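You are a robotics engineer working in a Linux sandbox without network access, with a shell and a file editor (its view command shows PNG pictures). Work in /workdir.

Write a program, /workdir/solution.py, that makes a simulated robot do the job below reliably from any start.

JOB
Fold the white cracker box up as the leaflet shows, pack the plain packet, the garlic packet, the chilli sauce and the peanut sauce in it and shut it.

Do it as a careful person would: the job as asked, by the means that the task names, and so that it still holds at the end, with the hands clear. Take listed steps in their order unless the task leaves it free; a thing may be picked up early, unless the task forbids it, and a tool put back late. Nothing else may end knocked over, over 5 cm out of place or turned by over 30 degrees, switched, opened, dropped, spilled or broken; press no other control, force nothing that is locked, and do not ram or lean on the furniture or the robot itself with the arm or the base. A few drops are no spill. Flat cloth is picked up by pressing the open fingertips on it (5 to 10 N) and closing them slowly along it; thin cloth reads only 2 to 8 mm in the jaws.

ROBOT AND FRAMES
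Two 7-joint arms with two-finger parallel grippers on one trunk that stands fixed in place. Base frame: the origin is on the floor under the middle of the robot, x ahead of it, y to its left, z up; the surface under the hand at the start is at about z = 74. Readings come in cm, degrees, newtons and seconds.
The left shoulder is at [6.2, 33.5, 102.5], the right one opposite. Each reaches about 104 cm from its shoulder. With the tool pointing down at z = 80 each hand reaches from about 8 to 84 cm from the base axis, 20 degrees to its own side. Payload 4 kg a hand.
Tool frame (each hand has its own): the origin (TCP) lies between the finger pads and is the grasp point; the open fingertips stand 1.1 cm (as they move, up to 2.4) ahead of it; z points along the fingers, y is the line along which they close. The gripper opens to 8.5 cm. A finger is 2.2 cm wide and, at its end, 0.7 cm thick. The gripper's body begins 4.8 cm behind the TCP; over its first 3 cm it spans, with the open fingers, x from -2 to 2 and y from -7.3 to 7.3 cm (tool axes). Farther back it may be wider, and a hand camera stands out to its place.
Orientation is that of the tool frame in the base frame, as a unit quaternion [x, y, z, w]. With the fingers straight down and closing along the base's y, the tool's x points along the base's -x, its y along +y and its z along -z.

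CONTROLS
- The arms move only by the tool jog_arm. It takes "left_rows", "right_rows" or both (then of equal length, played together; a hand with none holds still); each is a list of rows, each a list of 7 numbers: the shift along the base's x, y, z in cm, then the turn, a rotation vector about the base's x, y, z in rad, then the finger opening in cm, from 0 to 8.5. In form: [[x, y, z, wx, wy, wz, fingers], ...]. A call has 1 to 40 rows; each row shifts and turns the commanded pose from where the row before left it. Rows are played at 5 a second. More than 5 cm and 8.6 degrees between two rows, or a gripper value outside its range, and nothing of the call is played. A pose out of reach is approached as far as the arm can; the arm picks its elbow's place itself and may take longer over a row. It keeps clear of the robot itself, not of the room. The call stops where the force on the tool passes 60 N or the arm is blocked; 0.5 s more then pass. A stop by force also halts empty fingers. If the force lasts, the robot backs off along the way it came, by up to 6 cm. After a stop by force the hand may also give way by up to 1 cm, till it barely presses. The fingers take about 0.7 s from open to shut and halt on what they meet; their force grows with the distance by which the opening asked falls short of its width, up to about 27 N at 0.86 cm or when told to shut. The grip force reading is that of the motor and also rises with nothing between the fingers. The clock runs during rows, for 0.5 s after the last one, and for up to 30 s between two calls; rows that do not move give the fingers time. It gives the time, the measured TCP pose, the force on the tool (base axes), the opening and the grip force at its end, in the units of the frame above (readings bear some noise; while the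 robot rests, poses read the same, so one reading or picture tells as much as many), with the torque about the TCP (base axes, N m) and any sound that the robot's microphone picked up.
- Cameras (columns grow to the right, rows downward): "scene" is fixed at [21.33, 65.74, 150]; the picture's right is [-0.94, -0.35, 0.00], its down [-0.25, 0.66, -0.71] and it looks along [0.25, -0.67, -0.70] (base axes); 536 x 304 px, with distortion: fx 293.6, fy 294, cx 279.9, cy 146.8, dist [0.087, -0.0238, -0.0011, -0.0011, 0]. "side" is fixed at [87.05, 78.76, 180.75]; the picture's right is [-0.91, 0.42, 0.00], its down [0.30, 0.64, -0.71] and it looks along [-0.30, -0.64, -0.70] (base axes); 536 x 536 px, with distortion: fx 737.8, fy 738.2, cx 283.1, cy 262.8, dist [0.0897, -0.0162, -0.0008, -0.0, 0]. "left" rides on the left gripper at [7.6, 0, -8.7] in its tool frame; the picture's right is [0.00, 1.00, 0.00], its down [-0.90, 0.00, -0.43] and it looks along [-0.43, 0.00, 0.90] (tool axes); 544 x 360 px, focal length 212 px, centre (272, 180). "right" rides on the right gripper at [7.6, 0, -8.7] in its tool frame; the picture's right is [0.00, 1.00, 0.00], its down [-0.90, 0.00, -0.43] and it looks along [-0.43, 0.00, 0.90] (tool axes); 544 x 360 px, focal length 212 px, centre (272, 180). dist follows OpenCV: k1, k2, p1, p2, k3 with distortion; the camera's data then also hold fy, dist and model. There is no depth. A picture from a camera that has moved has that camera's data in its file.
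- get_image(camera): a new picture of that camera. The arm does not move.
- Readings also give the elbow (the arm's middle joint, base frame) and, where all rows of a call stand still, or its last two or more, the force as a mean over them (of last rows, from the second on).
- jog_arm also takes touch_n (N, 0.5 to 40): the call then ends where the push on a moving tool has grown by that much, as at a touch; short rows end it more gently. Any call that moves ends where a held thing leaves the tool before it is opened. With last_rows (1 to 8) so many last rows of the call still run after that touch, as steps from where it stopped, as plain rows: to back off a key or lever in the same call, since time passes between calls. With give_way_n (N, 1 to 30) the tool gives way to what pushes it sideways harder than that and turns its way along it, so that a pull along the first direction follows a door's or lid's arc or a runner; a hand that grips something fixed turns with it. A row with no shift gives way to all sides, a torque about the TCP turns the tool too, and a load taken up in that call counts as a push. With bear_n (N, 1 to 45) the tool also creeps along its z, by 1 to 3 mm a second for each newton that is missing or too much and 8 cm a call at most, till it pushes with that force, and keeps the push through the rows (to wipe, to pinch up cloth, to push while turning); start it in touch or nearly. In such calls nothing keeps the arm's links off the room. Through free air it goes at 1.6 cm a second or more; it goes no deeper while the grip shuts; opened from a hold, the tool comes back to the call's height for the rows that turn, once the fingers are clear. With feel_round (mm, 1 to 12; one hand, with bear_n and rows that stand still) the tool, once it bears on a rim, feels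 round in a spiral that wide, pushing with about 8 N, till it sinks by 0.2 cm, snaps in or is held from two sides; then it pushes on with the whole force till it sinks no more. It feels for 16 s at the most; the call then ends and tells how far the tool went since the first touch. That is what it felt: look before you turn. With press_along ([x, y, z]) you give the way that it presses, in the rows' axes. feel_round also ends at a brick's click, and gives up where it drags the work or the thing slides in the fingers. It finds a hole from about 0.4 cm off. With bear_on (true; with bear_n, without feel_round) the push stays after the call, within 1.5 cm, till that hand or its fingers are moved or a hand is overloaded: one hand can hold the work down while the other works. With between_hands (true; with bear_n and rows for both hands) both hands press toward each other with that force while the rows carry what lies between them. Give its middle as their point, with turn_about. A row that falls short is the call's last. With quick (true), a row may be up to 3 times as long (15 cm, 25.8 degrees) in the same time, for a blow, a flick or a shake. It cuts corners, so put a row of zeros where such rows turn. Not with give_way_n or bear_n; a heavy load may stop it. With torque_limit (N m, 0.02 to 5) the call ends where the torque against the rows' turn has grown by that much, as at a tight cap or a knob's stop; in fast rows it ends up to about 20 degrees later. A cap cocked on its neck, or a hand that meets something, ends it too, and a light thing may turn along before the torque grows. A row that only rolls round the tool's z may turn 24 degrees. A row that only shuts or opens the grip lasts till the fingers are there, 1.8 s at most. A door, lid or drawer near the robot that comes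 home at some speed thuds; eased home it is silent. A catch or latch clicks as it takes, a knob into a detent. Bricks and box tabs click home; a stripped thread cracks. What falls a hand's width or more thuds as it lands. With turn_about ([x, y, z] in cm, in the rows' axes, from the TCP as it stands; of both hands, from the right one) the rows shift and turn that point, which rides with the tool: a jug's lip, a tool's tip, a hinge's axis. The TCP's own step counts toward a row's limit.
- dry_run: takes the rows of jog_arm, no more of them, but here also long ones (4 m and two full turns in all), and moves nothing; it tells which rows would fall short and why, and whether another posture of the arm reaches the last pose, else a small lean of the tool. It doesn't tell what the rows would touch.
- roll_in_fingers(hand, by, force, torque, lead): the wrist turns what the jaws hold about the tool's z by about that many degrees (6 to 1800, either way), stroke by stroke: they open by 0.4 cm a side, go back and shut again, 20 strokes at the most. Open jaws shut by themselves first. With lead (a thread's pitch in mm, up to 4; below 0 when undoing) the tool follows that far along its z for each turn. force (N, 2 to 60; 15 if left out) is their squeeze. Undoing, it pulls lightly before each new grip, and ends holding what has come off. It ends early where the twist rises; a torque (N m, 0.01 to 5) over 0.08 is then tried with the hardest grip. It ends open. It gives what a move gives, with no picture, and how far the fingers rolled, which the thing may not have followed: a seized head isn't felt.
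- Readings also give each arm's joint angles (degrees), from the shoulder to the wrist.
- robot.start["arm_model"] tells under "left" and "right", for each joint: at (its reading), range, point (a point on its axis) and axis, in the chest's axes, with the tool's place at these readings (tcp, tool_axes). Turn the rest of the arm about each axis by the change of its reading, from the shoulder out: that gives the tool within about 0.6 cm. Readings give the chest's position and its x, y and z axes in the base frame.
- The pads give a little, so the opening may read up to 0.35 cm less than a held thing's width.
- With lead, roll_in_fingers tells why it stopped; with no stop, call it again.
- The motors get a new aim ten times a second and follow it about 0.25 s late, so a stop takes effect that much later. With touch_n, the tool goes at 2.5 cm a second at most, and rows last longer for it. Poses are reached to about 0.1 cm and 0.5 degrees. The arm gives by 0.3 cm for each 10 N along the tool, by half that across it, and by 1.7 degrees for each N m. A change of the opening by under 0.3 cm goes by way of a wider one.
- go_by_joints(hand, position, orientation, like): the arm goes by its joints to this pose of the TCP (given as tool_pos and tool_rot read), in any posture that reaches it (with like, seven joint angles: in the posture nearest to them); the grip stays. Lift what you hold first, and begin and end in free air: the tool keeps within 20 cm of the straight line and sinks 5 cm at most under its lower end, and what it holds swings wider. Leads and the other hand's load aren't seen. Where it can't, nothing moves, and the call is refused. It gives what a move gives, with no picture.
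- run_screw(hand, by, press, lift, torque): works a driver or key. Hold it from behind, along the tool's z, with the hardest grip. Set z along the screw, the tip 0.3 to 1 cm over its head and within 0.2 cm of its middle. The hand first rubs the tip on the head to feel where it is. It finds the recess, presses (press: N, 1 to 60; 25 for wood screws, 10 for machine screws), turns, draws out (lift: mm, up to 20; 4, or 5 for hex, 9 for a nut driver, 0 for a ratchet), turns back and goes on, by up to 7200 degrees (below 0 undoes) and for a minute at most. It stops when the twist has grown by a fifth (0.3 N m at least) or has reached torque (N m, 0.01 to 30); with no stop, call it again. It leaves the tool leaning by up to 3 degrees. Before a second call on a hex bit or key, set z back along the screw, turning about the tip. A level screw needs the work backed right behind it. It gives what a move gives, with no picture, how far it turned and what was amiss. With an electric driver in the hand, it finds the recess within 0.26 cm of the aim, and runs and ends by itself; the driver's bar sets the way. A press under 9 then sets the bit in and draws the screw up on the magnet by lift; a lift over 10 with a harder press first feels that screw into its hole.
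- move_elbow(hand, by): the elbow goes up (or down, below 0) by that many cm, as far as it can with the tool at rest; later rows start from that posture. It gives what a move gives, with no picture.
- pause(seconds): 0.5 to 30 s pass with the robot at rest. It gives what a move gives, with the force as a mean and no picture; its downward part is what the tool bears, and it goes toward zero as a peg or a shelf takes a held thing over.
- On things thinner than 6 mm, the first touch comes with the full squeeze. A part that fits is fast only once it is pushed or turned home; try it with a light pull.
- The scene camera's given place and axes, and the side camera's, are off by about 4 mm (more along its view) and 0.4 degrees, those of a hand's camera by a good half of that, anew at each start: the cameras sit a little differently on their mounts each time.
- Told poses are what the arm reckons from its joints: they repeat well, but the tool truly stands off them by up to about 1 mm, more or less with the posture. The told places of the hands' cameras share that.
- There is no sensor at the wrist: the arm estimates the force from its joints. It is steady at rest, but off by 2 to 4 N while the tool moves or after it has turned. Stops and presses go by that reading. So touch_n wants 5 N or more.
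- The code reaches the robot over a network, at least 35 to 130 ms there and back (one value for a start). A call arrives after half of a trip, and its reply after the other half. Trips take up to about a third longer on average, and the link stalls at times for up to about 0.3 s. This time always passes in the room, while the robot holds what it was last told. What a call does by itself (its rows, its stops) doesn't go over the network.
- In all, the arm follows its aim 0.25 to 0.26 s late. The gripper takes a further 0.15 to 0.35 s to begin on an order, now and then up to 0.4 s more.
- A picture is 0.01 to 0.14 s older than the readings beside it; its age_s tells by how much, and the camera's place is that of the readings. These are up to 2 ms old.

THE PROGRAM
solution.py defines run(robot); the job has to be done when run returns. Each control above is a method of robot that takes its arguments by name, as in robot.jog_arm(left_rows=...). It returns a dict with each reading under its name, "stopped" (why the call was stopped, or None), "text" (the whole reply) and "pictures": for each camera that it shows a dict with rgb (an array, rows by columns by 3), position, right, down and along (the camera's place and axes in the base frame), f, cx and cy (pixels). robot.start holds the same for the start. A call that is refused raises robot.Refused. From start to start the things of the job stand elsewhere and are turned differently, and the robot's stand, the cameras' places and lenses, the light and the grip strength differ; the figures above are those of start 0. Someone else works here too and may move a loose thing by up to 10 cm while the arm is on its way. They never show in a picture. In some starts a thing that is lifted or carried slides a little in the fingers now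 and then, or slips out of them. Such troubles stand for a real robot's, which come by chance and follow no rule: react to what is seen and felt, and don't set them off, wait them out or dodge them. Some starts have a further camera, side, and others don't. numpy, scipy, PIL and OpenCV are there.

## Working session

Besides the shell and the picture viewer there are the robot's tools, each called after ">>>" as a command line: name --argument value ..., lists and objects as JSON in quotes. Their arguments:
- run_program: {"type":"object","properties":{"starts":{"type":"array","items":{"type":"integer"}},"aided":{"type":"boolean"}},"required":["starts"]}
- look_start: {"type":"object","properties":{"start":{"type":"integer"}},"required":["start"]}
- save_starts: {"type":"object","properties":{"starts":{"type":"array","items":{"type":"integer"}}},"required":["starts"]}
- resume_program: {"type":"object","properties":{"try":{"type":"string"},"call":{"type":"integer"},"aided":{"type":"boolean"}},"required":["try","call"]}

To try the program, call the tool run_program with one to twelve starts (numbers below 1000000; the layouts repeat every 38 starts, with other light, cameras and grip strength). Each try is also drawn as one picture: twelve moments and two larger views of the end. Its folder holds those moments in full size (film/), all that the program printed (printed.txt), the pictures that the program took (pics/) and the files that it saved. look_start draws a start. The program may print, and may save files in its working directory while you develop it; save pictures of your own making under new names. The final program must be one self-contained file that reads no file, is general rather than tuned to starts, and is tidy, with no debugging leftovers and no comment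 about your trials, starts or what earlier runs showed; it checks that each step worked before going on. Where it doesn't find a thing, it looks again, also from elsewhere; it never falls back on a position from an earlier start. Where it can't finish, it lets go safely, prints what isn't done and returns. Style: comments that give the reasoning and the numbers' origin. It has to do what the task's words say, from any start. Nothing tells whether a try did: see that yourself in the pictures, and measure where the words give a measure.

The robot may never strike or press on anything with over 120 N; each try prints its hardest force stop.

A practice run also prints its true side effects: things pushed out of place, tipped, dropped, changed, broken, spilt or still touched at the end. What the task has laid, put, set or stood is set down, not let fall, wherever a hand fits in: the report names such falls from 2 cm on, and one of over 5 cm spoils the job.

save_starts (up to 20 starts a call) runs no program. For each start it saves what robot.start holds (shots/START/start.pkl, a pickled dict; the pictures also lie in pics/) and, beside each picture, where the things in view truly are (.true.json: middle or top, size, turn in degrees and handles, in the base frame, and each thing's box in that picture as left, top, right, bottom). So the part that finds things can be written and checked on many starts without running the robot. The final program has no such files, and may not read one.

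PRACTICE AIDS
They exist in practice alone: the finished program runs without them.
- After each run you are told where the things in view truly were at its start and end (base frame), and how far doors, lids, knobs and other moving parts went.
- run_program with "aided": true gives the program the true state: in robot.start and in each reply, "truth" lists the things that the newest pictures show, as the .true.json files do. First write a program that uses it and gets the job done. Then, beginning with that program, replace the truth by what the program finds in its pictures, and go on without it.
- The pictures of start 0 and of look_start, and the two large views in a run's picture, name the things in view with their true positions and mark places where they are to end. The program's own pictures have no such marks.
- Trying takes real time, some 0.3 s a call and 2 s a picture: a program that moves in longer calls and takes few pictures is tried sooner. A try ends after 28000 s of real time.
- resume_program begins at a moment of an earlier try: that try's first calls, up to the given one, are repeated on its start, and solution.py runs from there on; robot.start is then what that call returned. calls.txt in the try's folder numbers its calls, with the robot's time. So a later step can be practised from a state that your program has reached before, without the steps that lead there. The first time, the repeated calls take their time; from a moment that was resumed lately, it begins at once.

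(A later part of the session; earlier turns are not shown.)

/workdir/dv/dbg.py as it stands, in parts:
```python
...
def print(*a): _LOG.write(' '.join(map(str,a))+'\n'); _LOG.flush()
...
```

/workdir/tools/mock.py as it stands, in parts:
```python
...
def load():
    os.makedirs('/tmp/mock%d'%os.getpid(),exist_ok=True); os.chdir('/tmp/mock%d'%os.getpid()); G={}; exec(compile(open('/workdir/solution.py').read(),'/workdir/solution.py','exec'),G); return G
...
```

```bash
cd /workdir && cat dv/dbg.py | head -120; ls dv; cat dv/all.py dv/zz.py; ls runs/106_start2544; head -c 6000 runs/106_start2544/log.txt
```

```text
import re as _re, pickle as _pk, builtins as _bi, time as _time
np.set_printoptions(precision=2, suppress=True, linewidth=200)
_LOG=open('log.txt','w')
def print(*a): _LOG.write(' '.join(map(str,a))+'\n'); _LOG.flush()
SHORT={'left side':'LS','right side':'RS','left front ear':'LFE','right front ear':'RFE','left back ear':'LBE','right back ear':'RBE','front wall':'FW','wall top':'WT','inner wall':'IW','back wall':'BW','lid':'LID','left lid wing':'LW','right lid wing':'RW','lid flap':'FL'}
MINE={('side',-1):'LS',('side',1):'RS',('front ear',-1):'LFE',('front ear',1):'RFE',('back ear',-1):'LBE',('back ear',1):'RBE','front':'FW','top':'WT','inner':'IW','back':'BW','lid':'LID',('wing',-1):'LW',('wing',1):'RW','flap':'FL'}
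_D=dict(T={},new={},seen={},n=0,job=None,depth=0)
_call=Arms.call
def _take(r):
    if r.get('truth'):
        tr=r['truth']; tr=tr['things'] if isinstance(tr,dict) else tr
        _D['new']={t['name'].replace('white cracker box ',''):t for t in tr}; _D['T'].update(_D['new'])
def _dcall(self,name,**a):
    try: r=_call(self,name,**a)
    except Trouble as e: print('  REFUSED',name,str(e)[:250]); raise
    _D['n']+=1
    for l in r.get('text','').split('\n'):
        if l and not _re.match(r'(left|right)_|chest|time|(left|right) joints allow|taken|stops so far|hardest press',l): print('  TEXT',_D['n'],l[:110],*[_f(self.force(h),0) for h in HANDS if 'stop' in l])
    _take(r)
    if name=='get_image':
        c=a['camera']; p=r['pictures'][c]; j=_D['job']
        _pk.dump(dict(cam=c,pic=p,truth=_D['new'],T=_D['T'],opening=self.state.get(c+'_opening'),mount=self.mount.get(c),joints={h:self.state[h+'_joint angles'] for h in HANDS},frame=j and j.frame and j.frame.pose,angles=j and j.angles,springy=j and j.springy),open('v%03d_%s.pkl'%(_D['n'],c),'wb'))
    return r
Arms.call=_dcall
def _truepose(T=None):
    T=T or _D['new']; b=T.get('white cracker box')
    if not b: return None
    p={k:np.array(v['pivot'][:2]) for k,v in T.items() if 'pivot' in v}; yaw=b['yaw']
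    for a,c,o in(('left side','right side',0),('front wall','back wall',90)):
        if a in p and c in p: d=p[c]-p[a]; yaw=np.clip(np.degrees(np.arctan2(d[1],d[0]))-o,b['yaw']-.5,b['yaw']+.5); break
    return vec(*b['centre'][:2],yaw)
def _changes():
    t=_D['new']; out=[]
    for k,v in SHORT.items():
        if k in t and abs(t[k]['now']-_D['seen'].get(k,0))>2.5: _D['seen'][k]=t[k]['now']; out.append(f"{v}={t[k]['now']:.0f}")
    return ' '.join(out)
_f=lambda v,n=1:','.join(f'{x:.{n}f}' for x in v)
def _err(j):
    p=_truepose()
    return '' if p is None or j.frame is None else 'e(%s)'%_f(j.frame.pose-p)
def _trace(cls,name,show):
    old=getattr(cls,name)
    def new(self,*a,**k):
        _D['job']=self
        try: r=old(self,*a,**k)
        except Trouble as e: raise
        s=show(self,r,*a,**k)
        if s is not None: print(f"{_D['n']} {name}",s,_changes())
        return r
    setattr(cls,name,new)
_fit=fit_box
def fit_box(*a,**k): r=_fit(*a,**k); _D['fit']=r[2:]; return r
def _hand(j,h): return f"{h[0]}({_f(j.tip(h))}) F({_f(j.frame.rot.inv().apply(j.arms.force(h)),0)})"
_trace(Bench,'look',lambda j,r,h,*c: f"{h[0]} {_err(j)} {_D['fit'][0]}/{_D['fit'][1]} "+' '.join(f"{MINE[n]}~{j.angles[n]:.0f}" for n in c))
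_trace(Bench,'survey',lambda j,r: f"t={j.arms.state['time']:.0f} {_f(j.frame.pose)} {_err(j)} table {_f(j.table.frame.pose)} goods {len(j.goods)}")
_trace(Bench,'best_place',lambda j,r,*a,**k: f"{_f(j.frame.pose,0)} -> {_f(r.pose,0)}")
_trace(Bench,'pin',lambda j,r,h,*a: _hand(j,h))
_ea=ear_angle
def ear_angle(*a): r=_ea(*a); print('  ear~',r); return r
for _n in 'lift_edge lift_front fold_over tip_front catch_front roll_front seat_front'.split(): _trace(Folder,_n,lambda j,r,*a,**k:_err(j))
def _save(j,tag):
    _pk.dump(dict(frame=j.frame.pose,angles=j.angles,springy=j.springy,holding=j.holding,roles=(j.remote,j.fore,j.aft,j.packer),goods=j.goods,wall=0,table=dict(vars(j.table),frame=j.table.frame.pose),mount=j.arms.mount,aim={h:(p.position,p.rot.as_quat(),p.opening) for h,p in j.arms.aim.items()},model=j.arms.robot.start['arm_model'],n=_D['n']),open(f's_{tag}.pkl','wb'))
def _load(cls,robot,path):
    S=_pk.load(open('/workdir/runs/'+path,'rb')); robot.start['arm_model']=S['model']; j=cls(robot); _D['job']=j; _D['n']=S['n']
    j.frame=Frame(*S['frame']); j.angles=S['angles']; j.springy=S['springy']; j.holding=S['holding']; j.remote,j.fore,j.aft,j.packer=S.get('roles',(False,'right','left','right')); vars(j.table).update(S['table']); j.arms.mount=S['mount']; j.arms.wall=j.table.frame=Frame(*j.table.frame); j.goods=S['goods']
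    j.arms.aim={h:Pose(p,Rot.from_quat(q),g) for h,(p,q,g) in S['aim'].items()}; return j
def _arms(robot): _take(robot.start)
def _gerr(j,n):
    t=_D['new'].get(n)
    if not t or n not in j.goods: return f'{n[:2]}?'
    g=j.goods[n]; tp=_truepose(_D['T']); L=Frame(*tp).local(np.array(t['centre']))
    return f"{n[:2]} err({_f(g[:2]-t['centre'][:2])}"+(f",{wrap(g[2]-t['yaw'],180):.0f}" if n in PACKETS else '')+f") true in box({_f(L)}"+(f",{wrap(t['yaw']-tp[2],180):.0f}" if n in PACKETS else '')+")"
_trace(Packer,'notice',lambda j,r,n: f"{_gerr(j,n)}")
_trace(Packer,'plan_grip',lambda j,r,n: f"{n} {_f(r[0])} way {r[1][0]}")
_trace(Packer,'grasp',lambda j,r,n,*g: f"g={j.arms.pose(j.packer).opening:.2f} {j.arms.state[j.packer+'_grip_force']:.0f}N")
_trace(Packer,'carry',lambda j,r,n,d: f"g={j.arms.pose(j.packer).opening:.2f} {_gerr(j,n)[-28:]}")
_trace(Packer,'set_down',lambda j,r,n,d: f"{_err(j)}")

_steps=steps
def steps(j):
    _D['job']=j
    def wrapped(i,m):
        def f(*a):
            try: m(*a)
            except Trouble: print(_D['n'],'FAIL',i,_err(j),_changes()); raise
            print(f"{_D['n']} == {i} {m.__name__ if m.__name__!='new' else 'survey'} t={j.arms.state['time']:.0f}",_err(j),_changes()); _save(j,i)
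        return f
    return [(w,wrapped(i,m),*a) for i,(w,m,*a) in enumerate(_steps(j))]
def _resume(robot,run,i,upto=99):
    j=_load(Packer,robot,f'{run}/s_{i}.pkl'); return j,steps(j)[i+1:upto+1]
all.py
dbg.py
e1.py
e2.py
e3.py
e4.py
e5.py
e6.py
e7.py
e8.py
fine.py
fold.py
survey.py
zz.py
_run0=run
def run(robot):
    _run0(robot); j=_D['job']; j.arms.wait(20); print('wait',_D['new'].get('lid',{}).get('now'))
_run=run
def run(robot):
    import traceback
    try: _arms(robot); _run(robot)
    except Trouble as e: print('GAVE UP',str(e)[:100])
    except Exception: print('CRASH',traceback.format_exc()[-900:])
calls.txt
film
film.png
log.txt
pics
printed.txt
s_0.pkl
s_1.pkl
s_10.pkl
s_11.pkl
s_12.pkl
s_13.pkl
s_14.pkl
s_15.pkl
s_16.pkl
s_2.pkl
s_3.pkl
s_4.pkl
s_5.pkl
s_6.pkl
s_7.pkl
s_8.pkl
s_9.pkl
solution.py
v006_left.pkl
v009_left.pkl
v012_left.pkl
v015_right.pkl
v018_right.pkl
v019_scene.pkl
v021_right.pkl
v025_right.pkl
v031_left.pkl
v044_left.pkl
v050_left.pkl
v056_left.pkl
v060_left.pkl
v066_left.pkl
v069_left.pkl
v075_left.pkl
v080_right.pkl
v085_left.pkl
v097_left.pkl
v104_right.pkl
v109_left.pkl
v116_left.pkl
v123_left.pkl
v129_left.pkl
v135_right.pkl
v142_right.pkl
v149_right.pkl
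v157_right.pkl
v169_right.pkl
v189_right.pkl
v195_right.pkl
v200_right.pkl
v206_left.pkl
v219_left.pkl
v226_right.pkl
v231_left.pkl
v244_left.pkl
v252_right.pkl
v257_left.pkl
v269_left.pkl
v276_right.pkl
v281_left.pkl
v291_left.pkl
v296_right.pkl
v299_right.pkl
v301_right.pkl
v304_right.pkl
v306_right.pkl
v308_right.pkl
v315_right.pkl
v321_right.pkl
v323_right.pkl
v325_right.pkl
v327_right.pkl
v329_right.pkl
v331_right.pkl
v333_right.pkl
v335_right.pkl
v341_right.pkl
v343_right.pkl
v345_right.pkl
v351_right.pkl
v353_right.pkl
v355_right.pkl
v361_right.pkl
v363_right.pkl
v365_right.pkl
DROPS {'garlic': -14.4, 'chilli': -15.0, 'plain ': -17.6}
21 survey t=39 57.2,-1.7,-15.7 e(-0.0,-0.1,0.3) table 35.2,-54.5,0.3 goods 4 
21 == 0 survey t=39 e(-0.0,-0.1,0.3) 
25 look r e(-0.0,-0.1,-0.1) 128/138  
30 pin r(-0.2,-2.0,0.9) F(6,1,40) 
31 look l e(-0.0,0.0,-0.1) 152/178  
36 lift_edge e(-0.0,0.0,0.3) LS=18
40 fold_over e(-0.0,0.0,0.3) LS=93 LFE=-43 LBE=-43
44 look l e(-0.0,-0.0,0.2) 156/196 LS~93 
44 == 1 fold_side t=87 e(-0.0,-0.0,0.2) 
44 best_place 57,-2,-16 -> 46,0,0 
50 look l e(-0.1,0.0,0.1) 97/131  
56 look l e(-0.1,-0.0,0.3) 13/126  LS=89
60 look l e(-0.1,-0.0,0.3) 94/139  
66 look l e(-0.1,-0.0,-0.1) 14/139  
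69 look l e(-0.1,-0.1,-0.1) 98/139  
75 look l e(-0.1,-0.1,0.3) 14/138  
75 == 2 place_for_walls t=137 e(-0.1,-0.1,0.3) 
80 look r e(-0.1,-0.1,0.3) 120/148  
84 pin r(0.1,-2.0,0.9) F(-10,-0,41) 
85 look l e(-0.1,-0.1,-0.1) 140/182  
90 lift_edge e(-0.1,-0.1,-0.1) RS=36
94 fold_over e(-0.2,-0.1,0.2) RS=93 RFE=-42 RBE=-43
97 look l e(-0.1,-0.0,0.3) 157/216 RS~94 
97 == 3 fold_side t=184 e(-0.1,-0.0,0.3) 
104 look r e(-0.1,-0.1,0.0) 110/159  
108 pin r(0.0,-3.0,0.9) F(1,1,42) 
109 look l e(-0.1,-0.0,0.0) 123/193  
116 look l e(-0.1,0.0,0.0) 128/197  LS=86 LBE=90
  ear~ 90.5
116 == 4 fold_ear t=222 e(-0.1,0.0,0.0) 
123 look l e(-0.1,0.0,0.1) 137/190  RS=84 RBE=88
  ear~ 92.0
123 == 5 fold_ear t=241 e(-0.1,0.0,0.1) 
123 == 6 place_for_front t=241 e(-0.1,0.0,0.1) 
129 look l e(-0.0,0.1,0.3) 88/154  
134 pin l(-0.0,3.0,0.8) F(0,-3,38) 
135 look r e(-0.1,-0.1,0.2) 100/153  
142 look r e(-0.1,-0.1,0.3) 102/141  LFE=84
  ear~ 81.5
142 == 7 fold_ear t=290 e(-0.1,-0.1,0.3) 
149 look r e(-0.1,-0.2,0.4) 86/149  RS=87 RFE=86
  ear~ 84.5
149 == 8 fold_ear t=310 e(-0.1,-0.2,0.4) 
156 pin l(0.1,2.7,0.7) F(0,9,37) 
157 look r e(-0.1,-0.2,0.2) 104/145  
164 lift_front e(-0.1,-0.1,0.2) FW=4 WT=43 IW=15
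169 look r e(-0.2,-0.2,-0.0) 104/125 FW~36 FW=34 WT=22 IW=1
169 == 9 raise_front t=351 e(-0.2,-0.2,-0.0) 
172 tip_front e(-0.2,-0.2,0.3) LFE=90 RFE=90 FW=88 WT=78 IW=9
176 roll_front e(-0.2,-0.1,-0.0) LS=90 RS=90 WT=98 IW=59
  TEXT 182 heard: click, click
183 seat_front e(-0.1,0.0,-0.0) WT=94 IW=86
184 == 10 lock_front t=382 e(0.2,0.0,-0.0) 
184 best_place 45,-2,-10 -> 47,-9,0 
189 look r e(-0.1,-0.1,-0.1) 134/150  
195 look r e(-0.2,-0.1,-0.1) 137/162  
195 == 11 place_for_lid t=401 e(-0.2,-0.1,-0.1) 
200 look r e(-0.1,-0.0,0.0) 108/117  
205 pin r(0.2,15.1,0.9) F(-10,-2,42) 
206 look l e(-0.0,0.0,0.0) 103/178  
211 lift_edge e(-0.1,0.0,0.0) RW=41
215 fold_over e(-0.1,0.0,0.0) RW=101
219 look l e(-0.0,0.0,0.2) 120/177 RW~103 
219 == 12 fold_wing t=458 e(-0.0,0.0,0.2) 
226 look r e(-0.1,0.0,0.1) 103/110  
230 pin r(-0.1,15.0,0.9) F(9,-1,40) 
231 look l e(-0.1,0.0,0.1) 124/204  
236 lift_edge e(0.0,0.0,1.3) LW=26
240 fold_over e(0.1,0.0,1.3) LW=101
244 look l e(0.1,-0.0,0.9) 116/205 LW~87 
244 == 13 fold_wing t=505 e(0.1,-0.0,0.9) 
252 look r e(-0.0,-0.0,0.0) 90/105  
256 pin r(0.1,14.7,0.8) F(1,-13,40) 
257 look l e(-0.0,-0.1,0.2) 75/89  
262 lift_edge e(-0.0,-0.1,-0.3) FL=26
266 fold_over e(-0.0,-0.1,0.2) FL=85
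269 look l e(-0.1,0.7,-0.3) 69/91 FL~95 
269 == 14 fold_flap t=557 e(-0.1,0.7,-0.3) 
269 == 15 place_for_packing t=557 e(-0.1,0.7,-0.3) 
276 look r e(-0.1,-0.1,-0.2) 108/137  
280 pin r(3.0,-6.9,5.6) F(1,-1,29) 
281 look l e(-0.1,-0.1,0.0) 84/111  
291 look l e(-0.1,0.3,0.3) 82/120 BW~21 BW=24
291 == 16 raise_lid t=599 e(-0.1,0.3,0.3) 
296 look r e(-0.1,-0.2,0.2) 107/136  
296 plan_grip plain packet 45.7,20.0,0.0,1.6,7.0 way 0 
299 notice pl err(-0.1,-0.2,-2) true in box(6.6,-37.4,1.7,45) 
301 notice pl err(-0.9,-0.5,-0) true in box(11.6,-36.1,1.7,44) 
301 plan_grip plain packet 44.5,20.0,0.0,1.6,7.0 way 0 
304 notice pl err(-0.1,-0.2,-0) true in box(15.8,-35.1,1.7,44) 
304 plan_grip plain packet 44.9,10.0,0.0,1.6,7.0 way 0 
306 notice pl err(-0.1,-0.2,-1) true in box(15.8,-35.1,1.7,44) 
308 notice pl err(-0.1,-0.2,-1) true in box(15.8,-35.1,1.7,44) 
311 grasp g=4.88 33N 
  STATE plain packet tilt 90 yaw 4.0 local 7.8,-11.9,2.5
315 FAIL 17 e(-0.1,-0.2,-0.2) 
Could not pack the plain packet: dropped for practice.
  let go plain packet r(9.3,-17.7,7.3) F(1,1,-2) g 6.68
321 look r e(-0.2,-0.3,0.2) 109/130  
  FALLEN plain packet (1.85, 0.0) head 0 c 0.59 err -0.4,0.3 true 90 4.0 z 2.5
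  STATE plain packet tilt 90 yaw 4.0 local 7.9,-11.8,2.5
329 set_right plain packet 
331 look r e(-0.2,-0.3,0.2) 113/130  
331 plan_grip plain packet 0.5,20.0,0.0,3.2,7.0 way 0 
333 notice pl err(-1.2,0.0,1) true in box(7.8,-12.1,2.5,3) 
335 notice pl err(-1.3,-0.1,-0) true in box(7.8,-12.1,2.5,3) 
  TEXT 337 stopped in row 6 (right hand): the force on the tool changed by as much as was asked; the commanded pose now l 2,-2,-5 -0,0,4
337 FAIL 17 e(-0.3,-0.2,-0.2) 
Could not pack the plain packet: a finger met something beside the plain packet.
341 look r e(-0.1,-0.2,0.1) 109/128  
341 plan_grip plain packet 3.8,0.0,-8.0,0.0,7.0 way 0 
343 notice pl err(-0.6,-0.3,1) true in box(7.8,-12.0,2.5,3) 
345 notice pl err(-0.8,-0.3,2) true in box(7.8,-12.0,2.5,3) 
  TEXT 347 stopped in row 4 (right hand): the force on the tool changed by as much as was asked; the commanded pose now l 1,-2,-6 1,-2,3
347 FAIL 17 e(-0.2,-0.1,0.1) 
Could not pack the plain packet: a finger met something beside the plain packet.
351 look r e(-0.2,-0.3,0.0) 117/142  
351 plan_grip plain packet 5.9,0.0,-8.0,0.0,7.0 way 0 
353 notice pl err(-0.6,-0.3,-2) true in box(7.7,-11.9,2.5,3) 
355 notice pl err(-1.2,-0.6,1) true in box(7.7,-11.9,2.5,3) 
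  TEXT 357 stopped in row 4 (right hand): the force on the tool changed by as much as was asked; the commanded pose now l 1,-2,-5 -2,-1,4
357 FAIL 17 e(-0.3,-0.1,0.0) 
Could not pack the plain packet: a finger met something beside the plain packet.
361 look r e(-0.2,-0.3,-0.0) 101/126  
361 plan_grip plain packet 4.8,0.0,16.0,0.0,6.0 way 0 
363 notice pl err(-0.7,0.4,1) true in box(7.6,-11.7,2.5,3) 
365 notice pl err(-0.9,0.4,-1) true in box(7.6,-11.7,2.5,3) 
  TEXT 367 stopped in row 7 (right ha
```

```bash
cd /workdir && export OMP_NUM_THREADS=1 OPENBLAS_NUM_THREADS=1 && cat > /tmp/post.py <<'E'
import pickle,glob,sys,numpy as np
for d in sys.argv[1:]:
    last={}
    print(d)
    for f in sorted(glob.glob(d+'/v*.pkl')):
        D=pickle.load(open(f,'rb'))
        for k,t in D['T'].items():
            if 'centre' not in t or 'pivot' in t or any(w in k for w in('packet','sauce','cracker box')): continue
            c=np.array(t['centre'][:2]); y=t.get('yaw',0)
            if k in last and (np.linalg.norm(c-last[k][0])>0.4 or abs(y-last[k][1])>2):
                print('  ',f[-16:],k,last[k],'->',c,y)
                last[k]=(c,y)
            last.setdefault(k,(c,y))
E
python3 /tmp/post.py runs/106_start2544 runs/104_* runs/102_* runs/103_* runs/105_*
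```

```text
runs/106_start2544
   44/v012_left.pkl slotted post (array([43.5, 39.4]), -90.0) -> [43.5 44.6] -90.0
   44/v012_left.pkl blue pane (array([54.7, 41.5]), -90.0) -> [68.2 41.5] -90.0
   4/v189_right.pkl slotted post (array([43.5, 44.6]), -90.0) -> [40.8 34.5] -100.0
   4/v299_right.pkl slotted post (array([40.8, 34.5]), -100.0) -> [41.8 39.6] -99.0
   4/v308_right.pkl slotted post (array([41.8, 39.6]), -99.0) -> [42.6 44.7] -100.0
   4/v315_right.pkl slotted post (array([42.6, 44.7]), -100.0) -> [40.8 34.5] -100.0
   4/v325_right.pkl slotted post (array([40.8, 34.5]), -100.0) -> [41.8 39.6] -99.0
   4/v327_right.pkl slotted post (array([41.8, 39.6]), -99.0) -> [40.8 34.5] -100.0
   4/v329_right.pkl slotted post (array([40.8, 34.5]), -100.0) -> [41.8 39.6] -99.0
   4/v333_right.pkl slotted post (array([41.8, 39.6]), -99.0) -> [40.8 34.5] -100.0
runs/104_start2662
   62/v012_left.pkl slotted post (array([48.5, 39.2]), -90.0) -> [48.5 49.6] -90.0
   62/v012_left.pkl blue pane (array([68.8, 46.5]), -90.0) -> [73.3 46.5] -90.0
   62/v162_left.pkl slotted post (array([48.5, 49.6]), -90.0) -> [48.2 39.2] -91.0
   2/v314_right.pkl slotted post (array([48.2, 39.2]), -91.0) -> [48.3 44.4] -91.0
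   2/v316_right.pkl slotted post (array([48.3, 44.4]), -91.0) -> [48.2 39.2] -91.0
   2/v330_right.pkl slotted post (array([48.2, 39.2]), -91.0) -> [48.3 44.4] -91.0
   2/v332_right.pkl slotted post (array([48.3, 44.4]), -91.0) -> [48.2 39.2] -91.0
   2/v345_right.pkl slotted post (array([48.2, 39.2]), -91.0) -> [48.4 49.6] -91.0
   2/v359_right.pkl slotted post (array([48.4, 49.6]), -91.0) -> [48.2 39.2] -91.0
runs/104_start2703
   03/v012_left.pkl blue pane (array([49.7, 46.5]), -90.0) -> [58.8 46.5] -90.0
   3/v021_right.pkl slotted post (array([38.5, 44.4]), -90.0) -> [38.5 49.6] -90.0
   3/v169_right.pkl slotted post (array([38.5, 49.6]), -90.0) -> [38.5 39.2] -90.0
   3/v302_right.pkl slotted post (array([38.5, 39.2]), -90.0) -> [38.5 44.4] -90.0
   3/v304_right.pkl slotted post (array([38.5, 44.4]), -90.0) -> [38.5 39.2] -90.0
   3/v332_right.pkl slotted post (array([38.5, 39.2]), -90.0) -> [38.5 44.4] -90.0
   3/v334_right.pkl slotted post (array([38.5, 44.4]), -90.0) -> [38.5 39.2] -90.0
runs/104_start2744
   44/v012_left.pkl blue pane (array([49.7, 46.5]), -90.0) -> [63.2 46.5] -90.0
   44/v157_left.pkl slotted post (array([38.5, 49.6]), -90.0) -> [38.5 39.2] -90.0
   44/v275_left.pkl blue pane (array([63.2, 46.5]), -90.0) -> [49.7 46.5] -90.0
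   4/v310_right.pkl slotted post (array([38.5, 39.2]), -90.0) -> [38.5 44.4] -90.0
   4/v314_right.pkl slotted post (array([38.5, 44.4]), -90.0) -> [38.5 39.2] -90.0
   4/v344_right.pkl slotted post (array([38.5, 39.2]), -90.0) -> [38.5 44.4] -90.0
runs/104_start2785
   5/v014_right.pkl blue pane (array([49.7, 46.5]), -90.0) -> [58.8 46.5] -90.0
   5/v018_scene.pkl blue pane (array([58.8, 46.5]), -90.0) -> [49.7 46.5] -90.0
   5/v020_right.pkl blue pane (array([49.7, 46.5]), -90.0) -> [58.8 46.5] -90.0
   5/v022_right.pkl slotted post (array([38.5, 44.4]), -90.0) -> [38.5 49.6] -90.0
   5/v022_right.pkl blue pane (array([58.8, 46.5]), -90.0) -> [63.3 46.5] -90.0
   5/v024_right.pkl slotted post (array([38.5, 49.6]), -90.0) -> [38.5 44.4] -90.0
   5/v024_right.pkl blue pane (array([63.3, 46.5]), -90.0) -> [58.8 46.5] -90.0
   5/v175_right.pkl slotted post (array([38.5, 44.4]), -90.0) -> [38.5 39.2] -90.0
   85/v256_left.pkl blue pane (array([58.8, 46.5]), -90.0) -> [49.7 46.5] -90.0
   5/v302_right.pkl slotted post (array([38.5, 39.2]), -90.0) -> [38.5 44.4] -90.0
   5/v316_right.pkl slotted post (array([38.5, 44.4]), -90.0) -> [38.5 39.2] -90.0
   5/v330_right.pkl slotted post (array([38.5, 39.2]), -90.0) -> [38.5 44.4] -90.0
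   5/v332_right.pkl slotted post (array([38.5, 44.4]), -90.0) -> [38.5 39.2] -90.0
runs/104_start2825
   5/v014_right.pkl blue pane (array([54.7, 41.5]), -90.0) -> [63.7 41.5] -90.0
   5/v187_right.pkl slotted post (array([43.5, 39.4]), -90.0) -> [42.9 34.3] -91.0
   5/v296_right.pkl slotted post (array([42.9, 34.3]), -91.0) -> [43.1 39.5] -92.0
   5/v308_right.pkl slotted post (array([43.1, 39.5]), -92.0) -> [42.9 34.3] -91.0
   5/v326_right.pkl slotted post (array([42.9, 34.3]), -91.0) -> [43.3 44.7] -92.0
   5/v326_right.pkl blue pane (array([63.7, 41.5]), -90.0) -> [54.7 41.5] -90.0
   5/v338_right.pkl slotted post (array([43.3, 44.7]), -92.0) -> [42.9 34.3] -91.0
runs/104_start2866
   66/v011_left.pkl slotted post (array([53.5, 44.4]), -90.0) -> [53.5 49.6] -90.0
   66/v011_left.pkl blue pane (array([64.7, 46.5]), -90.0) -> [73.7 46.5] -90.0
   6/v014_right.pkl slotted post (array([53.5, 49.6]), -90.0) -> [53.5 44.4] -90.0
   6/v014_right.pkl blue pane (array([73.7, 46.5]), -90.0) -> [64.7 46.5] -90.0
   6/v020_right.pkl blue pane (array([64.7, 46.5]), -90.0) -> [73.7 46.5] -90.0
   6/v175_right.pkl slotted post (array([53.5, 44.4]), -90.0) -> [53.5 39.3] -90.0
   6/v286_right.pkl slotted post (array([53.5, 39.3]), -90.0) -> [53.5 44.5] -90.0
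   6/v298_right.pkl slotted post (array([53.5, 44.5]), -90.0) -> [53.5 39.3] -90.0
   6/v301_right.pkl slotted post (array([53.5, 39.3]), -90.0) -> [53.5 44.5] -90.0
   6/v303_right.pkl slotted post (array([53.5, 44.5]), -90.0) -> [53.5 49.7] -90.0
   6/v313_right.pkl slotted post (array([53.5, 49.7]), -90.0) -> [53.5 44.5] -90.0
   6/v315_right.pkl slotted post (array([53.5, 44.5]), -90.0) -> [53.5 39.3] -90.0
   6/v329_right.pkl slotted post (array([53.5, 39.3]), -90.0) -> [53.5 44.5] -90.0
   6/v346_right.pkl slotted post (array([53.5, 44.5]), -90.0) -> [53.5 39.3] -90.0
runs/104_start2907
   07/v012_left.pkl slotted post (array([48.5, 39.2]), -90.0) -> [48.5 44.4] -90.0
   7/v186_right.pkl slotted post (array([48.5, 44.4]), -90.0) -> [48.5 39.2] -90.0
   7/v310_right.pkl slotted post (array([48.5, 39.2]), -90.0) -> [48.5 44.4] -90.0
   7/v343_right.pkl slotted post (array([48.5, 44.4]), -90.0) -> [48.5 39.2] -90.0
runs/104_start2933
   33/v011_left.pkl slotted post (array([38.5, 39.2]), -90.0) -> [38.5 44.4] -90.0
   3/v166_right.pkl slotted post (array([38.5, 44.4]), -90.0) -> [38.5 39.2] -90.0
   3/v276_right.pkl slotted post (array([38.5, 39.2]), -90.0) -> [38.5 44.4] -90.0
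   3/v278_right.pkl slotted post (array([38.5, 44.4]), -90.0) -> [38.5 39.2] -90.0
   3/v281_right.pkl slotted post (array([38.5, 39.2]), -90.0) -> [38.5 44.4] -90.0
   3/v311_right.pkl slotted post (array([38.5, 44.4]), -90.0) -> [38.5 39.2] -90.0
   3/v325_right.pkl slotted post (array([38.5, 39.2]), -90.0) -> [38.5 44.4] -90.0
   3/v327_right.pkl slotted post (array([38.5, 44.4]), -90.0) -> [38.5 39.2] -90.0
runs/104_start2974
   4/v024_right.pkl slotted post (array([43.5, 34.2]), -90.0) -> [43.5 39.4] -90.0
   4/v171_right.pkl slotted post (array([43.5, 39.4]), -90.0) -> [43.5 34.2] -90.0
   4/v313_right.pkl slotted post (array([43.5, 34.2]), -90.0) -> [43.5 39.4] -90.0
   4/v315_right.pkl slotted post (array([43.5, 39.4]), -90.0) -> [43.5 34.2] -90.0
   4/v328_right.pkl slotted post (array([43.5, 34.2]), -90.0) -> [43.5 39.4] -90.0
runs/104_start3016
   16/v011_left.pkl slotted post (array([48.5, 39.2]), -90.0) -> [48.5 44.4] -90.0
   6/v022_right.pkl blue pane (array([59.7, 46.5]), -90.0) -> [68.7 46.5] -90.0
   6/v024_right.pkl blue pane (array([68.7, 46.5]), -90.0) -> [59.7 46.5] -90.0
   6/v175_right.pkl slotted post (array([48.5, 44.4]), -90.0) -> [48.5 39.3] -90.0
   6/v286_right.pkl slotted post (array([48.5, 39.3]), -90.0) -> [48.5 44.5] -90.0
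   6/v298_right.pkl slotted post (array([48.5, 44.5]), -90.0) -> [48.5 39.3] -90.0
   6/v301_right.pkl slotted post (array([48.5, 39.3]), -90.0) -> [48.5 44.5] -90.0
   6/v314_right.pkl slotted post (array([48.5, 44.5]), -90.0) -> [48.5 39.3] -90.0
   6/v317_right.pkl slotted post (array([48.5, 39.3]), -90.0) -> [48.5 49.7] -90.0
   6/v330_right.pkl slotted post (array([48.5, 49.7]), -90.0) -> [48.5 39.3] -90.0
   6/v332_right.pkl slotted post (array([48.5, 39.3]), -90.0) -> [48.5 49.7] -90.0
   6/v334_right.pkl slotted post (array([48.5, 49.7]), -90.0) -> [48.5 44.5] -90.0
   6/v344_right.pkl slotted post (array([48.5, 44.5]), -90.0) -> [48.5 39.3] -90.0
runs/104_start3057
   57/v011_left.pkl blue pane (array([59.7, 46.5]), -90.0) -> [68.8 46.5] -90.0
   7/v171_right.pkl slotted post (array([48.5, 44.4]), -90.0) -> [48.5 39.2] -90.0
   7/v298_right.pkl slotted post (array([48.5, 39.2]), -90.0) -> [48.5 44.4] -90.0
   7/v300_right.pkl slotted post (array([48.5, 44.4]), -90.0) -> [48.5 39.2] -90.0
   7/v311_right.pkl slotted post (array([48.5, 39.2]), -90.0) -> [48.5 44.4] -90.0
   7/v314_right.pkl slotted post (array([48.5, 44.4]), -90.0) -> [48.5 39.2] -90.0
runs/104_start3079
   79/v010_left.pkl slotted post (array([10.1, 65.5]), -45.0) -> [ 2.8 72.9] -45.0
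   9/v013_right.pkl slotted post (array([ 2.8, 72.9]), -45.0) -> [ 6.4 69.2] -45.0
   9/v013_right.pkl blue pane (array([22.5, 88.2]), -45.0) -> [12.9 78.7] -45.0
   79/v018_left.pkl slotted post (array([ 6.4, 69.2]), -45.0) -> [ 2.8 72.9] -45.0
   79/v018_left.pkl blue pane (array([12.9, 78.7]), -45.0) -> [22.5 88.2] -45.0
   79/v217_left.pkl slotted post (array([ 2.8, 72.9]), -45.0) -> [10.1 65.5] -45.0
   79/v252_left.pkl leaflet (array([80.9, 62.9]), -45.0) -> [81.6 63.1] -46.0
runs/102_start2421
   1/v021_right.pkl slotted post (array([43.5, 44.4]), -90.0) -> [43.5 49.6] -90.0
   1/v174_right.pkl slotted post (array([43.5, 49.6]), -90.0) -> [43.5 39.2] -90.0
   1/v283_right.pkl slotted post (array([43.5, 39.2]), -90.0) -> [43.5 44.4] -90.0
   1/v285_right.pkl slotted post (array([43.5, 44.4]), -90.0) -> [43.5 39.2] -90.0
   1/v301_right.pkl slotted post (array([43.5, 39.2]), -90.0) -> [43.5 44.4] -90.0
   1/v305_right.pkl slotted post (array([43.5, 44.4]), -90.0) -> [43.5 39.2] -90.0
   1/v309_right.pkl slotted post (array([43.5, 39.2]), -90.0) -> [43.5 44.4] -90.0
   1/v311_right.pkl slotted post (array([43.5, 44.4]), -90.0) -> [43.5 39.2] -90.0
   1/v381_right.pkl slotted post (array([43.5, 39.2]), -90.0) -> [43.5 44.4] -90.0
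   1/v383_right.pkl slotted post (array([43.5, 44.4]), -90.0) -> [43.5 39.2] -90.0
   1/v415_right.pkl slotted post (array([43.5, 39.2]), -90.0) -> [43.5 44.4] -90.0
   1/v430_right.pkl slotted post (array([43.5, 44.4]), -90.0) -> [43.5 39.2] -90.0
   1/v503_right.pkl slotted post (array([43.5, 39.2]), -90.0) -> [43.5 44.4] -90.0
   1/v503_right.pkl blue pane (array([63.8, 46.5]), -90.0) -> [54.7 46.5] -90.0
   1/v527_right.pkl slotted post (array([43.5, 44.4]), -90.0) -> [43.5 39.2] -90.0
runs/102_start2462
   62/v011_left.pkl slotted post (array([28.5, 39.2]), -90.0) -> [28.5 44.4] -90.0
   2/v020_right.pkl blue pane (array([48.8, 46.5]), -90.0) -> [53.3 46.5] -90.0
   2/v319_right.pkl slotted post (array([28.5, 44.4]), -90.0) -> [28.5 39.2] -90.0
runs/102_start2503
   03/v011_left.pkl slotted post (array([48.5, 44.4]), -90.0) -> [48.5 49.6] -90.0
   03/v011_left.pkl blue pane (array([59.7, 46.5]), -90.0) -> [68.8 46.5] -90.0
   3/v014_right.pkl slotted post (array([48.5, 49.6]), -90.0) -> [48.5 44.4] -90.0
   3/v014_right.pkl blue pane (array([68.8, 46.5]), -90.0) -> [59.7 46.5] -90.0
   3/v020_right.pkl blue pane (array([59.7, 46.5]), -90.0) -> [68.8 46.5] -90.0
   3/v172_right.pkl slotted post (array([48.5, 44.4]), -90.0) -> [48.5 39.2] -90.0
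   3/v363_right.pkl slotted post (array([48.5, 39.2]), -90.0) -> [48.5 44.4] -90.0
   3/v392_right.pkl slotted post (array([48.5, 44.4]), -90.0) -> [48.5 39.2] -90.0
   3/v422_right.pkl slotted post (array([48.5, 39.2]), -90.0) -> [48.5 44.4] -90.0
   3/v424_right.pkl slotted post (array([48.5, 44.4]), -90.0) -> [48.5 39.2] -90.0
   3/v445_right.pkl slotted post (array([48.5, 39.2]), -90.0) -> [48.5 44.4] -90.0
   3/v447_right.pkl slotted post (array([48.5, 44.4]), -90.0) -> [48.5 39.2] -90.0
runs/102_start2544
   44/v012_left.pkl slotted post (array([43.5, 39.4]), -90.0) -> [43.5 44.6] -90.0
   44/v012_left.pkl blue pane (array([54.7, 41.5]), -90.0) -> [68.2 41.5] -90.0
   4/v172_right.pkl slotted post (array([43.5, 44.6]), -90.0) -> [43.5 34.2] -90.0
   4/v283_right.pkl slotted post (array([43.5, 34.2]), -90.0) -> [43.5 39.4] -90.0
   4/v285_right.pkl slotted post (array([43.5, 39.4]), -90.0) -> [43.5 34.2] -90.0
   4/v328_right.pkl slotted post (array([43.5, 34.2]), -90.0) -> [43.5 39.4] -90.0
   4/v330_right.pkl slotted post (array([43.5, 39.4]), -90.0) -> [43.5 34.2] -90.0
   4/v347_right.pkl slotted post (array([43.5, 34.2]), -90.0) -> [43.5 39.4] -90.0
   4/v349_right.pkl slotted post (array([43.5, 39.4]), -90.0) -> [43.5 34.2] -90.0
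   4/v367_right.pkl slotted post (array([43.5, 34.2]), -90.0) -> [43.5 39.4] -90.0
   4/v369_right.pkl slotted post (array([43.5, 39.4]), -90.0) -> [43.5 34.2] -90.0
   4/v379_right.pkl slotted post (array([43.5, 34.2]), -90.0) -> [43.5 39.4] -90.0
   4/v381_right.pkl slotted post (array([43.5, 39.4]), -90.0) -> [43.5 34.2] -90.0
   4/v391_right.pkl slotted post (array([43.5, 34.2]), -90.0) -> [43.5 39.4] -90.0
   4/v393_right.pkl slotted post (array([43.5, 39.4]), -90.0) -> [43.5 34.2] -90.0
   4/v403_right.pkl slotted post (array([43.5, 34.2]), -90.0) -> [43.5 39.4] -90.0
   4/v405_right.pkl slotted post (array([43.5, 39.4]), -90.0) -> [43.5 34.2] -90.0
   4/v415_right.pkl slotted post (array([43.5, 34.2]), -90.0) -> [43.5 39.4] -90.0
   4/v417_right.pkl slotted post (array([43.5, 39.4]), -90.0) -> [43.5 34.2] -90.0
   4/v426_right.pkl slotted post (array([43.5, 34.2]), -90.0) -> [43.5 44.6] -90.0
   4/v426_right.pkl blue pane (array([68.2, 41.5]), -90.0) -> [54.7 41.5] -90.0
   4/v436_right.pkl slotted post (array([43.5, 44.6]), -90.0) -> [43.5 34.2] -90.0
runs/102_start2585
   5/v012_right.pkl slotted post (array([ 2.8, 72.9]), -45.0) -> [ 6.4 69.2] -45.0
   5/v012_right.pkl blue pane (array([19.3, 85. ]), -45.0) -> [12.9 78.7] -45.0
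   85/v017_left.pkl slotted post (array([ 6.4, 69.2]), -45.0) -> [ 2.8 72.9] -45.0
   85/v017_left.pkl blue pane (array([12.9, 78.7]), -45.0) -> [19.3 85. ] -45.0
   85/v215_left.pkl slotted post (array([ 2.8, 72.9]), -45.0) -> [10.1 65.5] -45.0
runs/102_start2626
   26/v011_left.pkl slotted post (array([33.5, 34.2]), -90.0) -> [33.5 39.4] -90.0
   26/v011_left.pkl blue pane (array([44.7, 41.5]), -90.0) -> [53.7 41.5] -90.0
   6/v020_right.pkl slotted post (array([33.5, 39.4]), -90.0) -> [33.5 44.6] -90.0
   6/v020_right.pkl blue pane (array([53.7, 41.5]), -90.0) -> [58.2 41.5] -90.0
   6/v022_right.pkl blue pane (array([58.2, 41.5]), -90.0) -> [53.7 41.5] -90.0
   6/v024_right.pkl blue pane (array([53.7, 41.5]), -90.0) -> [58.2 41.5] -90.0
   6/v176_right.pkl slotted post (array([33.5, 44.6]), -90.0) -> [33.5 34.2] -90.0
   26/v259_left.pkl blue pane (array([58.2, 41.5]), -90.0) -> [44.7 41.5] -90.0
   6/v288_right.pkl slotted post (array([33.5, 34.2]), -90.0) -> [33.5 39.4] -90.0
   6/v303_right.pkl slotted post (array([33.5, 39.4]), -90.0) -> [33.5 34.2] -90.0
   6/v368_right.pkl slotted post (array([33.5, 34.2]), -90.0) -> [33.5 39.4] -90.0
   6/v370_right.pkl slotted post (array([33.5, 39.4]), -90.0) -> [33.5 34.2] -90.0
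   6/v373_right.pkl slotted post (array([33.5, 34.2]), -90.0) -> [33.5 39.4] -90.0
   6/v399_right.pkl slotted post (array([33.5, 39.4]), -90.0) -> [33.5 34.2] -90.0
   6/v468_right.pkl slotted post (array([33.5, 34.2]), -90.0) -> [33.5 39.4] -90.0
   6/v509_right.pkl slotted post (array([33.5, 39.4]), -90.0) -> [33.5 34.2] -90.0
runs/103_start2421
   1/v021_right.pkl slotted post (array([43.5, 44.4]), -90.0) -> [43.5 49.6] -90.0
   21/v127_left.pkl slotted post (array([43.5, 49.6]), -90.0) -> [43.5 39.2] -90.0
   1/v303_right.pkl slotted post (array([43.5, 39.2]), -90.0) -> [43.5 44.4] -90.0
   1/v318_right.pkl slotted post (array([43.5, 44.4]), -90.0) -> [43.5 39.2] -90.0
   1/v415_right.pkl slotted post (array([43.5, 39.2]), -90.0) -> [43.5 44.4] -90.0
   1/v424_right.pkl slotted post (array([43.5, 44.4]), -90.0) -> [43.5 39.2] -90.0
   1/v431_right.pkl slotted post (array([43.5, 39.2]), -90.0) -> [43.5 44.4] -90.0
   1/v435_right.pkl slotted post (array([43.5, 44.4]), -90.0) -> [43.5 39.2] -90.0
   1/v445_right.pkl slotted post (array([43.5, 39.2]), -90.0) -> [43.5 44.4] -90.0
   1/v448_right.pkl slotted post (array([43.5, 44.4]), -90.0) -> [43.5 49.6] -90.0
   1/v448_right.pkl blue pane (array([63.8, 46.5]), -90.0) -> [54.8 46.9] -90.0
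   1/v453_right.pkl slotted post (array([43.5, 49.6]), -90.0) -> [43.5 40.7] -90.0
   1/v457_right.pkl slotted post (array([43.5, 40.7]), -90.0) -> [43.5 44.4] -90.0
   1/v468_right.pkl slotted post (array([43.5, 44.4]), -90.0) -> [43.5 40.8] -90.0
   1/v468_right.pkl blue pane (array([54.8, 46.9]), -90.0) -> [54.7 50.2] -90.0
   1/v468_right.pkl clear pane (array([59.3, 46.5]), -90.0) -> [59.4 50.1] -90.0
   1/v470_right.pkl blue pane (array([54.7, 50.2]), -90.0) -> [63.9 46.5] -90.0
   1/v473_right.pkl slotted post (array([43.5, 40.8]), -90.0) -> [43.5 44.4] -90.0
   1/v473_right.pkl blue pane (array([63.9, 46.5]), -90.0) -> [54.7 50.2] -90.0
   1/v475_right.pkl slotted post (array([43.5, 44.4]), -90.0) -> [43.5 40.8] -90.0
runs/103_start2462
   62/v011_left.pkl slotted post (array([28.5, 39.2]), -90.0) -> [28.5 44.4] -90.0
   2/v020_right.pkl blue pane (array([48.8, 46.5]), -90.0) -> [53.3 46.5] -90.0
   2/v317_right.pkl slotted post (array([28.5, 44.4]), -90.0) -> [28.5 39.2] -90.0
runs/103_start2544
   44/v012_left.pkl slotted post (array([43.5, 39.4]), -90.0) -> [43.5 44.6] -90.0
   44/v012_left.pkl blue pane (array([54.7, 41.5]), -90.0) -> [68.2 41.5] -90.0
   4/v172_right.pkl slotted post (array([43.5, 44.6]), -90.0) -> [43.5 34.2] -90.0
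   4/v285_right.pkl slotted post (array([43.5, 34.2]), -90.0) -> [43.5 39.4] -90.0
   4/v287_right.pkl slotted post (array([43.5, 39.4]), -90.0) -> [43.5 34.2] -90.0
   4/v297_right.pkl slotted post (array([43.5, 34.2]), -90.0) -> [43.5 39.4] -90.0
   4/v299_right.pkl slotted post (array([43.5, 39.4]), -90.0) -> [43.5 34.2] -90.0
   4/v310_right.pkl slotted post (array([43.5, 34.2]), -90.0) -> [43.5 39.4] -90.0
   4/v312_right.pkl slotted post (array([43.5, 39.4]), -90.0) -> [43.5 34.2] -90.0
runs/103_start2626
   26/v011_left.pkl slotted post (array([33.5, 34.2]), -90.0) -> [33.5 39.4] -90.0
   26/v011_left.pkl blue pane (array([44.7, 41.5]), -90.0) -> [53.7 41.5] -90.0
   6/v020_right.pkl slotted post (array([33.5, 39.4]), -90.0) -> [33.5 44.6] -90.0
   6/v020_right.pkl blue pane (array([53.7, 41.5]), -90.0) -> [58.2 41.5] -90.0
   6/v022_right.pkl blue pane (array([58.2, 41.5]), -90.0) -> [53.7 41.5] -90.0
   6/v024_right.pkl blue pane (array([53.7, 41.5]), -90.0) -> [58.2 41.5] -90.0
   6/v177_right.pkl slotted post (array([33.5, 44.6]), -90.0) -> [33.5 34.2] -90.0
   26/v260_left.pkl blue pane (array([58.2, 41.5]), -90.0) -> [44.7 41.5] -90.0
   6/v289_right.pkl slotted post (array([33.5, 34.2]), -90.0) -> [33.5 39.4] -90.0
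   6/v304_right.pkl slotted post (array([33.5, 39.4]), -90.0) -> [33.5 34.2] -90.0
   6/v345_right.pkl slotted post (array([33.5, 34.2]), -90.0) -> [33.5 39.4] -90.0
   6/v349_right.pkl slotted post (array([33.5, 39.4]), -90.0) -> [33.5 34.2] -90.0
   6/v372_right.pkl slotted post (array([33.5, 34.2]), -90.0) -> [33.5 39.4] -90.0
   6/v374_right.pkl slotted post (array([33.5, 39.4]), -90.0) -> [33.5 34.2] -90.0
   6/v518_right.pkl slotted post (array([33.5, 34.2]), -90.0) -> [33.5 44.6] -90.0
   6/v520_right.pkl slotted post (array([33.5, 44.6]), -90.0) -> [33.5 34.2] -90.0
   6/v535_right.pkl blue pane (array([44.7, 41.5]), -90.0) -> [44.7 42.9] -90.0
   6/v535_right.pkl clear pane (array([49.2, 41.5]), -90.0) -> [49.3 42.8] -90.0
   6/v537_right.pkl slotted post (array([33.5, 34.2]), -90.0) -> [33.5 44.6] -90.0
   6/v537_right.pkl blue pane (array([44.7, 42.9]), -90.0) -> [58.2 41.5] -90.0
   6/v540_right.pkl blue pane (array([58.2, 41.5]), -90.0) -> [44.7 42.9] -90.0
   6/v562_right.pkl blue pane (array([44.7, 42.9]), -90.0) -> [44.8 51.6] -90.0
   6/v562_right.pkl clear pane (array([49.3, 42.8]), -90.0) -> [49.2 51.6] -90.0
runs/105_start2421
   1/v021_right.pkl slotted post (array([43.5, 44.4]), -90.0) -> [43.5 49.6] -90.0
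   1/v171_right.pkl slotted post (array([43.5, 49.6]), -90.0) -> [43.5 39.2] -90.0
   1/v284_right.pkl slotted post (array([43.5, 39.2]), -90.0) -> [43.5 44.4] -90.0
   1/v291_right.pkl slotted post (array([43.5, 44.4]), -90.0) -> [43.5 39.2] -90.0
runs/105_start2503
   03/v011_left.pkl slotted post (array([48.5, 44.4]), -90.0) -> [48.5 49.6] -90.0
   03/v011_left.pkl blue pane (array([59.7, 46.5]), -90.0) -> [68.8 46.5] -90.0
   3/v014_right.pkl slotted post (array([48.5, 49.6]), -90.0) -> [48.5 44.4] -90.0
   3/v014_right.pkl blue pane (array([68.8, 46.5]), -90.0) -> [59.7 46.5] -90.0
   3/v020_right.pkl blue pane (array([59.7, 46.5]), -90.0) -> [68.8 46.5] -90.0
   3/v170_right.pkl slotted post (array([48.5, 44.4]), -90.0) -> [48.5 39.2] -90.0
   3/v372_right.pkl slotted post (array([48.5, 39.2]), -90.0) -> [48.5 44.4] -90.0
   3/v401_right.pkl slotted post (array([48.5, 44.4]), -90.0) -> [48.5 39.2] -90.0
   3/v429_right.pkl slotted post (array([48.5, 39.2]), -90.0) -> [48.5 44.4] -90.0
   3/v431_right.pkl slotted post (array([48.5, 44.4]), -90.0) -> [48.5 39.2] -90.0
   3/v448_right.pkl slotted post (array([48.5, 39.2]), -90.0) -> [48.5 44.4] -90.0
   3/v450_right.pkl slotted post (array([48.5, 44.4]), -90.0) -> [48.5 39.2] -90.0
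runs/105_start2585
   5/v012_right.pkl slotted post (array([ 2.8, 72.9]), -45.0) -> [ 6.4 69.2] -45.0
   5/v012_right.pkl blue pane (array([22.5, 88.2]), -45.0) -> [12.9 78.7] -45.0
   85/v017_left.pkl slotted post (array([ 6.4, 69.2]), -45.0) -> [ 2.8 72.9] -45.0
   85/v017_left.pkl blue pane (array([12.9, 78.7]), -45.0) -> [22.5 88.2] -45.0
   85/v214_left.pkl slotted post (array([ 2.8, 72.9]), -45.0) -> [10.1 65.5] -45.0
   85/v398_left.pkl slotted post (array([10.1, 65.5]), -45.0) -> [ 6.4 69.2] -45.0
   85/v398_left.pkl blue pane (array([22.5, 88.2]), -45.0) -> [12.9 78.7] -45.0
runs/105_start2626
   26/v011_left.pkl slotted post (array([33.5, 34.2]), -90.0) -> [33.5 39.4] -90.0
   26/v011_left.pkl blue pane (array([44.7, 41.5]), -90.0) -> [53.7 41.5] -90.0
   6/v020_right.pkl slotted post (array([33.5, 39.4]), -90.0) -> [33.5 44.6] -90.0
   6/v020_right.pkl blue pane (array([53.7, 41.5]), -90.0) -> [58.2 41.5] -90.0
   6/v022_right.pkl blue pane (array([58.2, 41.5]), -90.0) -> [53.7 41.5] -90.0
   6/v024_right.pkl blue pane (array([53.7, 41.5]), -90.0) -> [58.2 41.5] -90.0
   6/v175_right.pkl slotted post (array([33.5, 44.6]), -90.0) -> [33.5 34.2] -90.0
   26/v256_left.pkl blue pane (array([58.2, 41.5]), -90.0) -> [44.7 41.5] -90.0
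   6/v286_right.pkl slotted post (array([33.5, 34.2]), -90.0) -> [33.5 39.4] -90.0
   6/v301_right.pkl slotted post (array([33.5, 39.4]), -90.0) -> [33.5 34.2] -90.0
```

```bash
cd /workdir && grep -h "best_place\|survey t" runs/10[236]_start2544/log.txt runs/104_start2825/log.txt | head -30; cat tools/top.py | head -30
```

```text
21 survey t=38 57.1,-1.7,-15.7 e(-0.1,-0.1,0.3) table 35.2,-54.6,0.3 goods 4 
21 == 0 survey t=38 e(-0.1,-0.1,0.3) 
44 best_place 57,-2,-16 -> 51,-3,8 
167 best_place 51,-3,8 -> 51,-11,4 
21 survey t=39 57.2,-1.7,-15.7 e(-0.0,-0.1,0.3) table 35.2,-54.6,0.3 goods 4 
21 == 0 survey t=39 e(-0.0,-0.1,0.3) 
44 best_place 57,-2,-16 -> 50,-4,12 
167 best_place 50,-4,12 -> 51,-11,4 
21 survey t=39 57.2,-1.7,-15.7 e(-0.0,-0.1,0.3) table 35.2,-54.5,0.3 goods 4 
21 == 0 survey t=39 e(-0.0,-0.1,0.3) 
44 best_place 57,-2,-16 -> 46,0,0 
184 best_place 45,-2,-10 -> 47,-9,0 
20 survey t=40 52.7,-6.7,-8.0 e(0.0,-0.1,0.0) table 35.0,-54.0,0.0 goods 4 
20 == 0 survey t=40 e(0.0,-0.1,0.0) 
43 best_place 53,-7,-8 -> 47,1,4 
182 best_place 47,-1,-1 -> 48,-8,0 
import numpy as np, cv2
def project(c,P):
    d=P-np.asarray(c['position']); z=d@np.asarray(c['along']); zz=np.where(z>0.5,z,np.nan)
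    x=d@np.asarray(c['right'])/zz; y=d@np.asarray(c['down'])/zz
    if c.get('dist') is not None:
        k1,k2,p1,p2,k3=c['dist']; r=x*x+y*y; r=np.where(r<2.2,r,np.nan); f=1+k1*r+k2*r*r+k3*r**3
        x,y=x*f+2*p1*x*y+p2*(r+2*x*x),y*f+p1*(r+2*y*y)+2*p2*x*y
    return np.stack([c['f']*x+c['cx'],c.get('fy',c['f'])*y+c['cy']],-1)
def top(c,x0,x1,y0,y1,s,z=74.0):
    X,Y=np.meshgrid(np.arange(x1,x0,-1/s),np.arange(y1,y0,-1/s),indexing='ij')
    uv=np.nan_to_num(project(c,np.stack([X,Y,X*0+z],-1)),nan=-9).astype(np.float32)
    return cv2.remap(c['rgb'],uv[...,0]-0.5,uv[...,1]-0.5,cv2.INTER_LINEAR)
import json
def load(f):
    c=json.load(open(f[:-4]+'.json')); c['rgb']=cv2.imread(f)[:,:,::-1].copy(); return c
def boxview(c,cen,yaw,s=30,z=74.3,xr=(-16,16),yr=(-20,34)):
    X,Y=np.meshgrid(np.arange(xr[1],xr[0],-1/s),np.arange(yr[1],yr[0],-1/s),indexing='ij')
    a=np.radians(yaw); P=np.stack([cen[0]+X*np.cos(a)-Y*np.sin(a),cen[1]+X*np.sin(a)+Y*np.cos(a),X*0+z],-1)
    uv=np.nan_to_num(project(c,P),nan=-9).astype(np.float32)
    return cv2.remap(c['rgb'],uv[...,0]-0.5,uv[...,1]-0.5,cv2.INTER_CUBIC)
```

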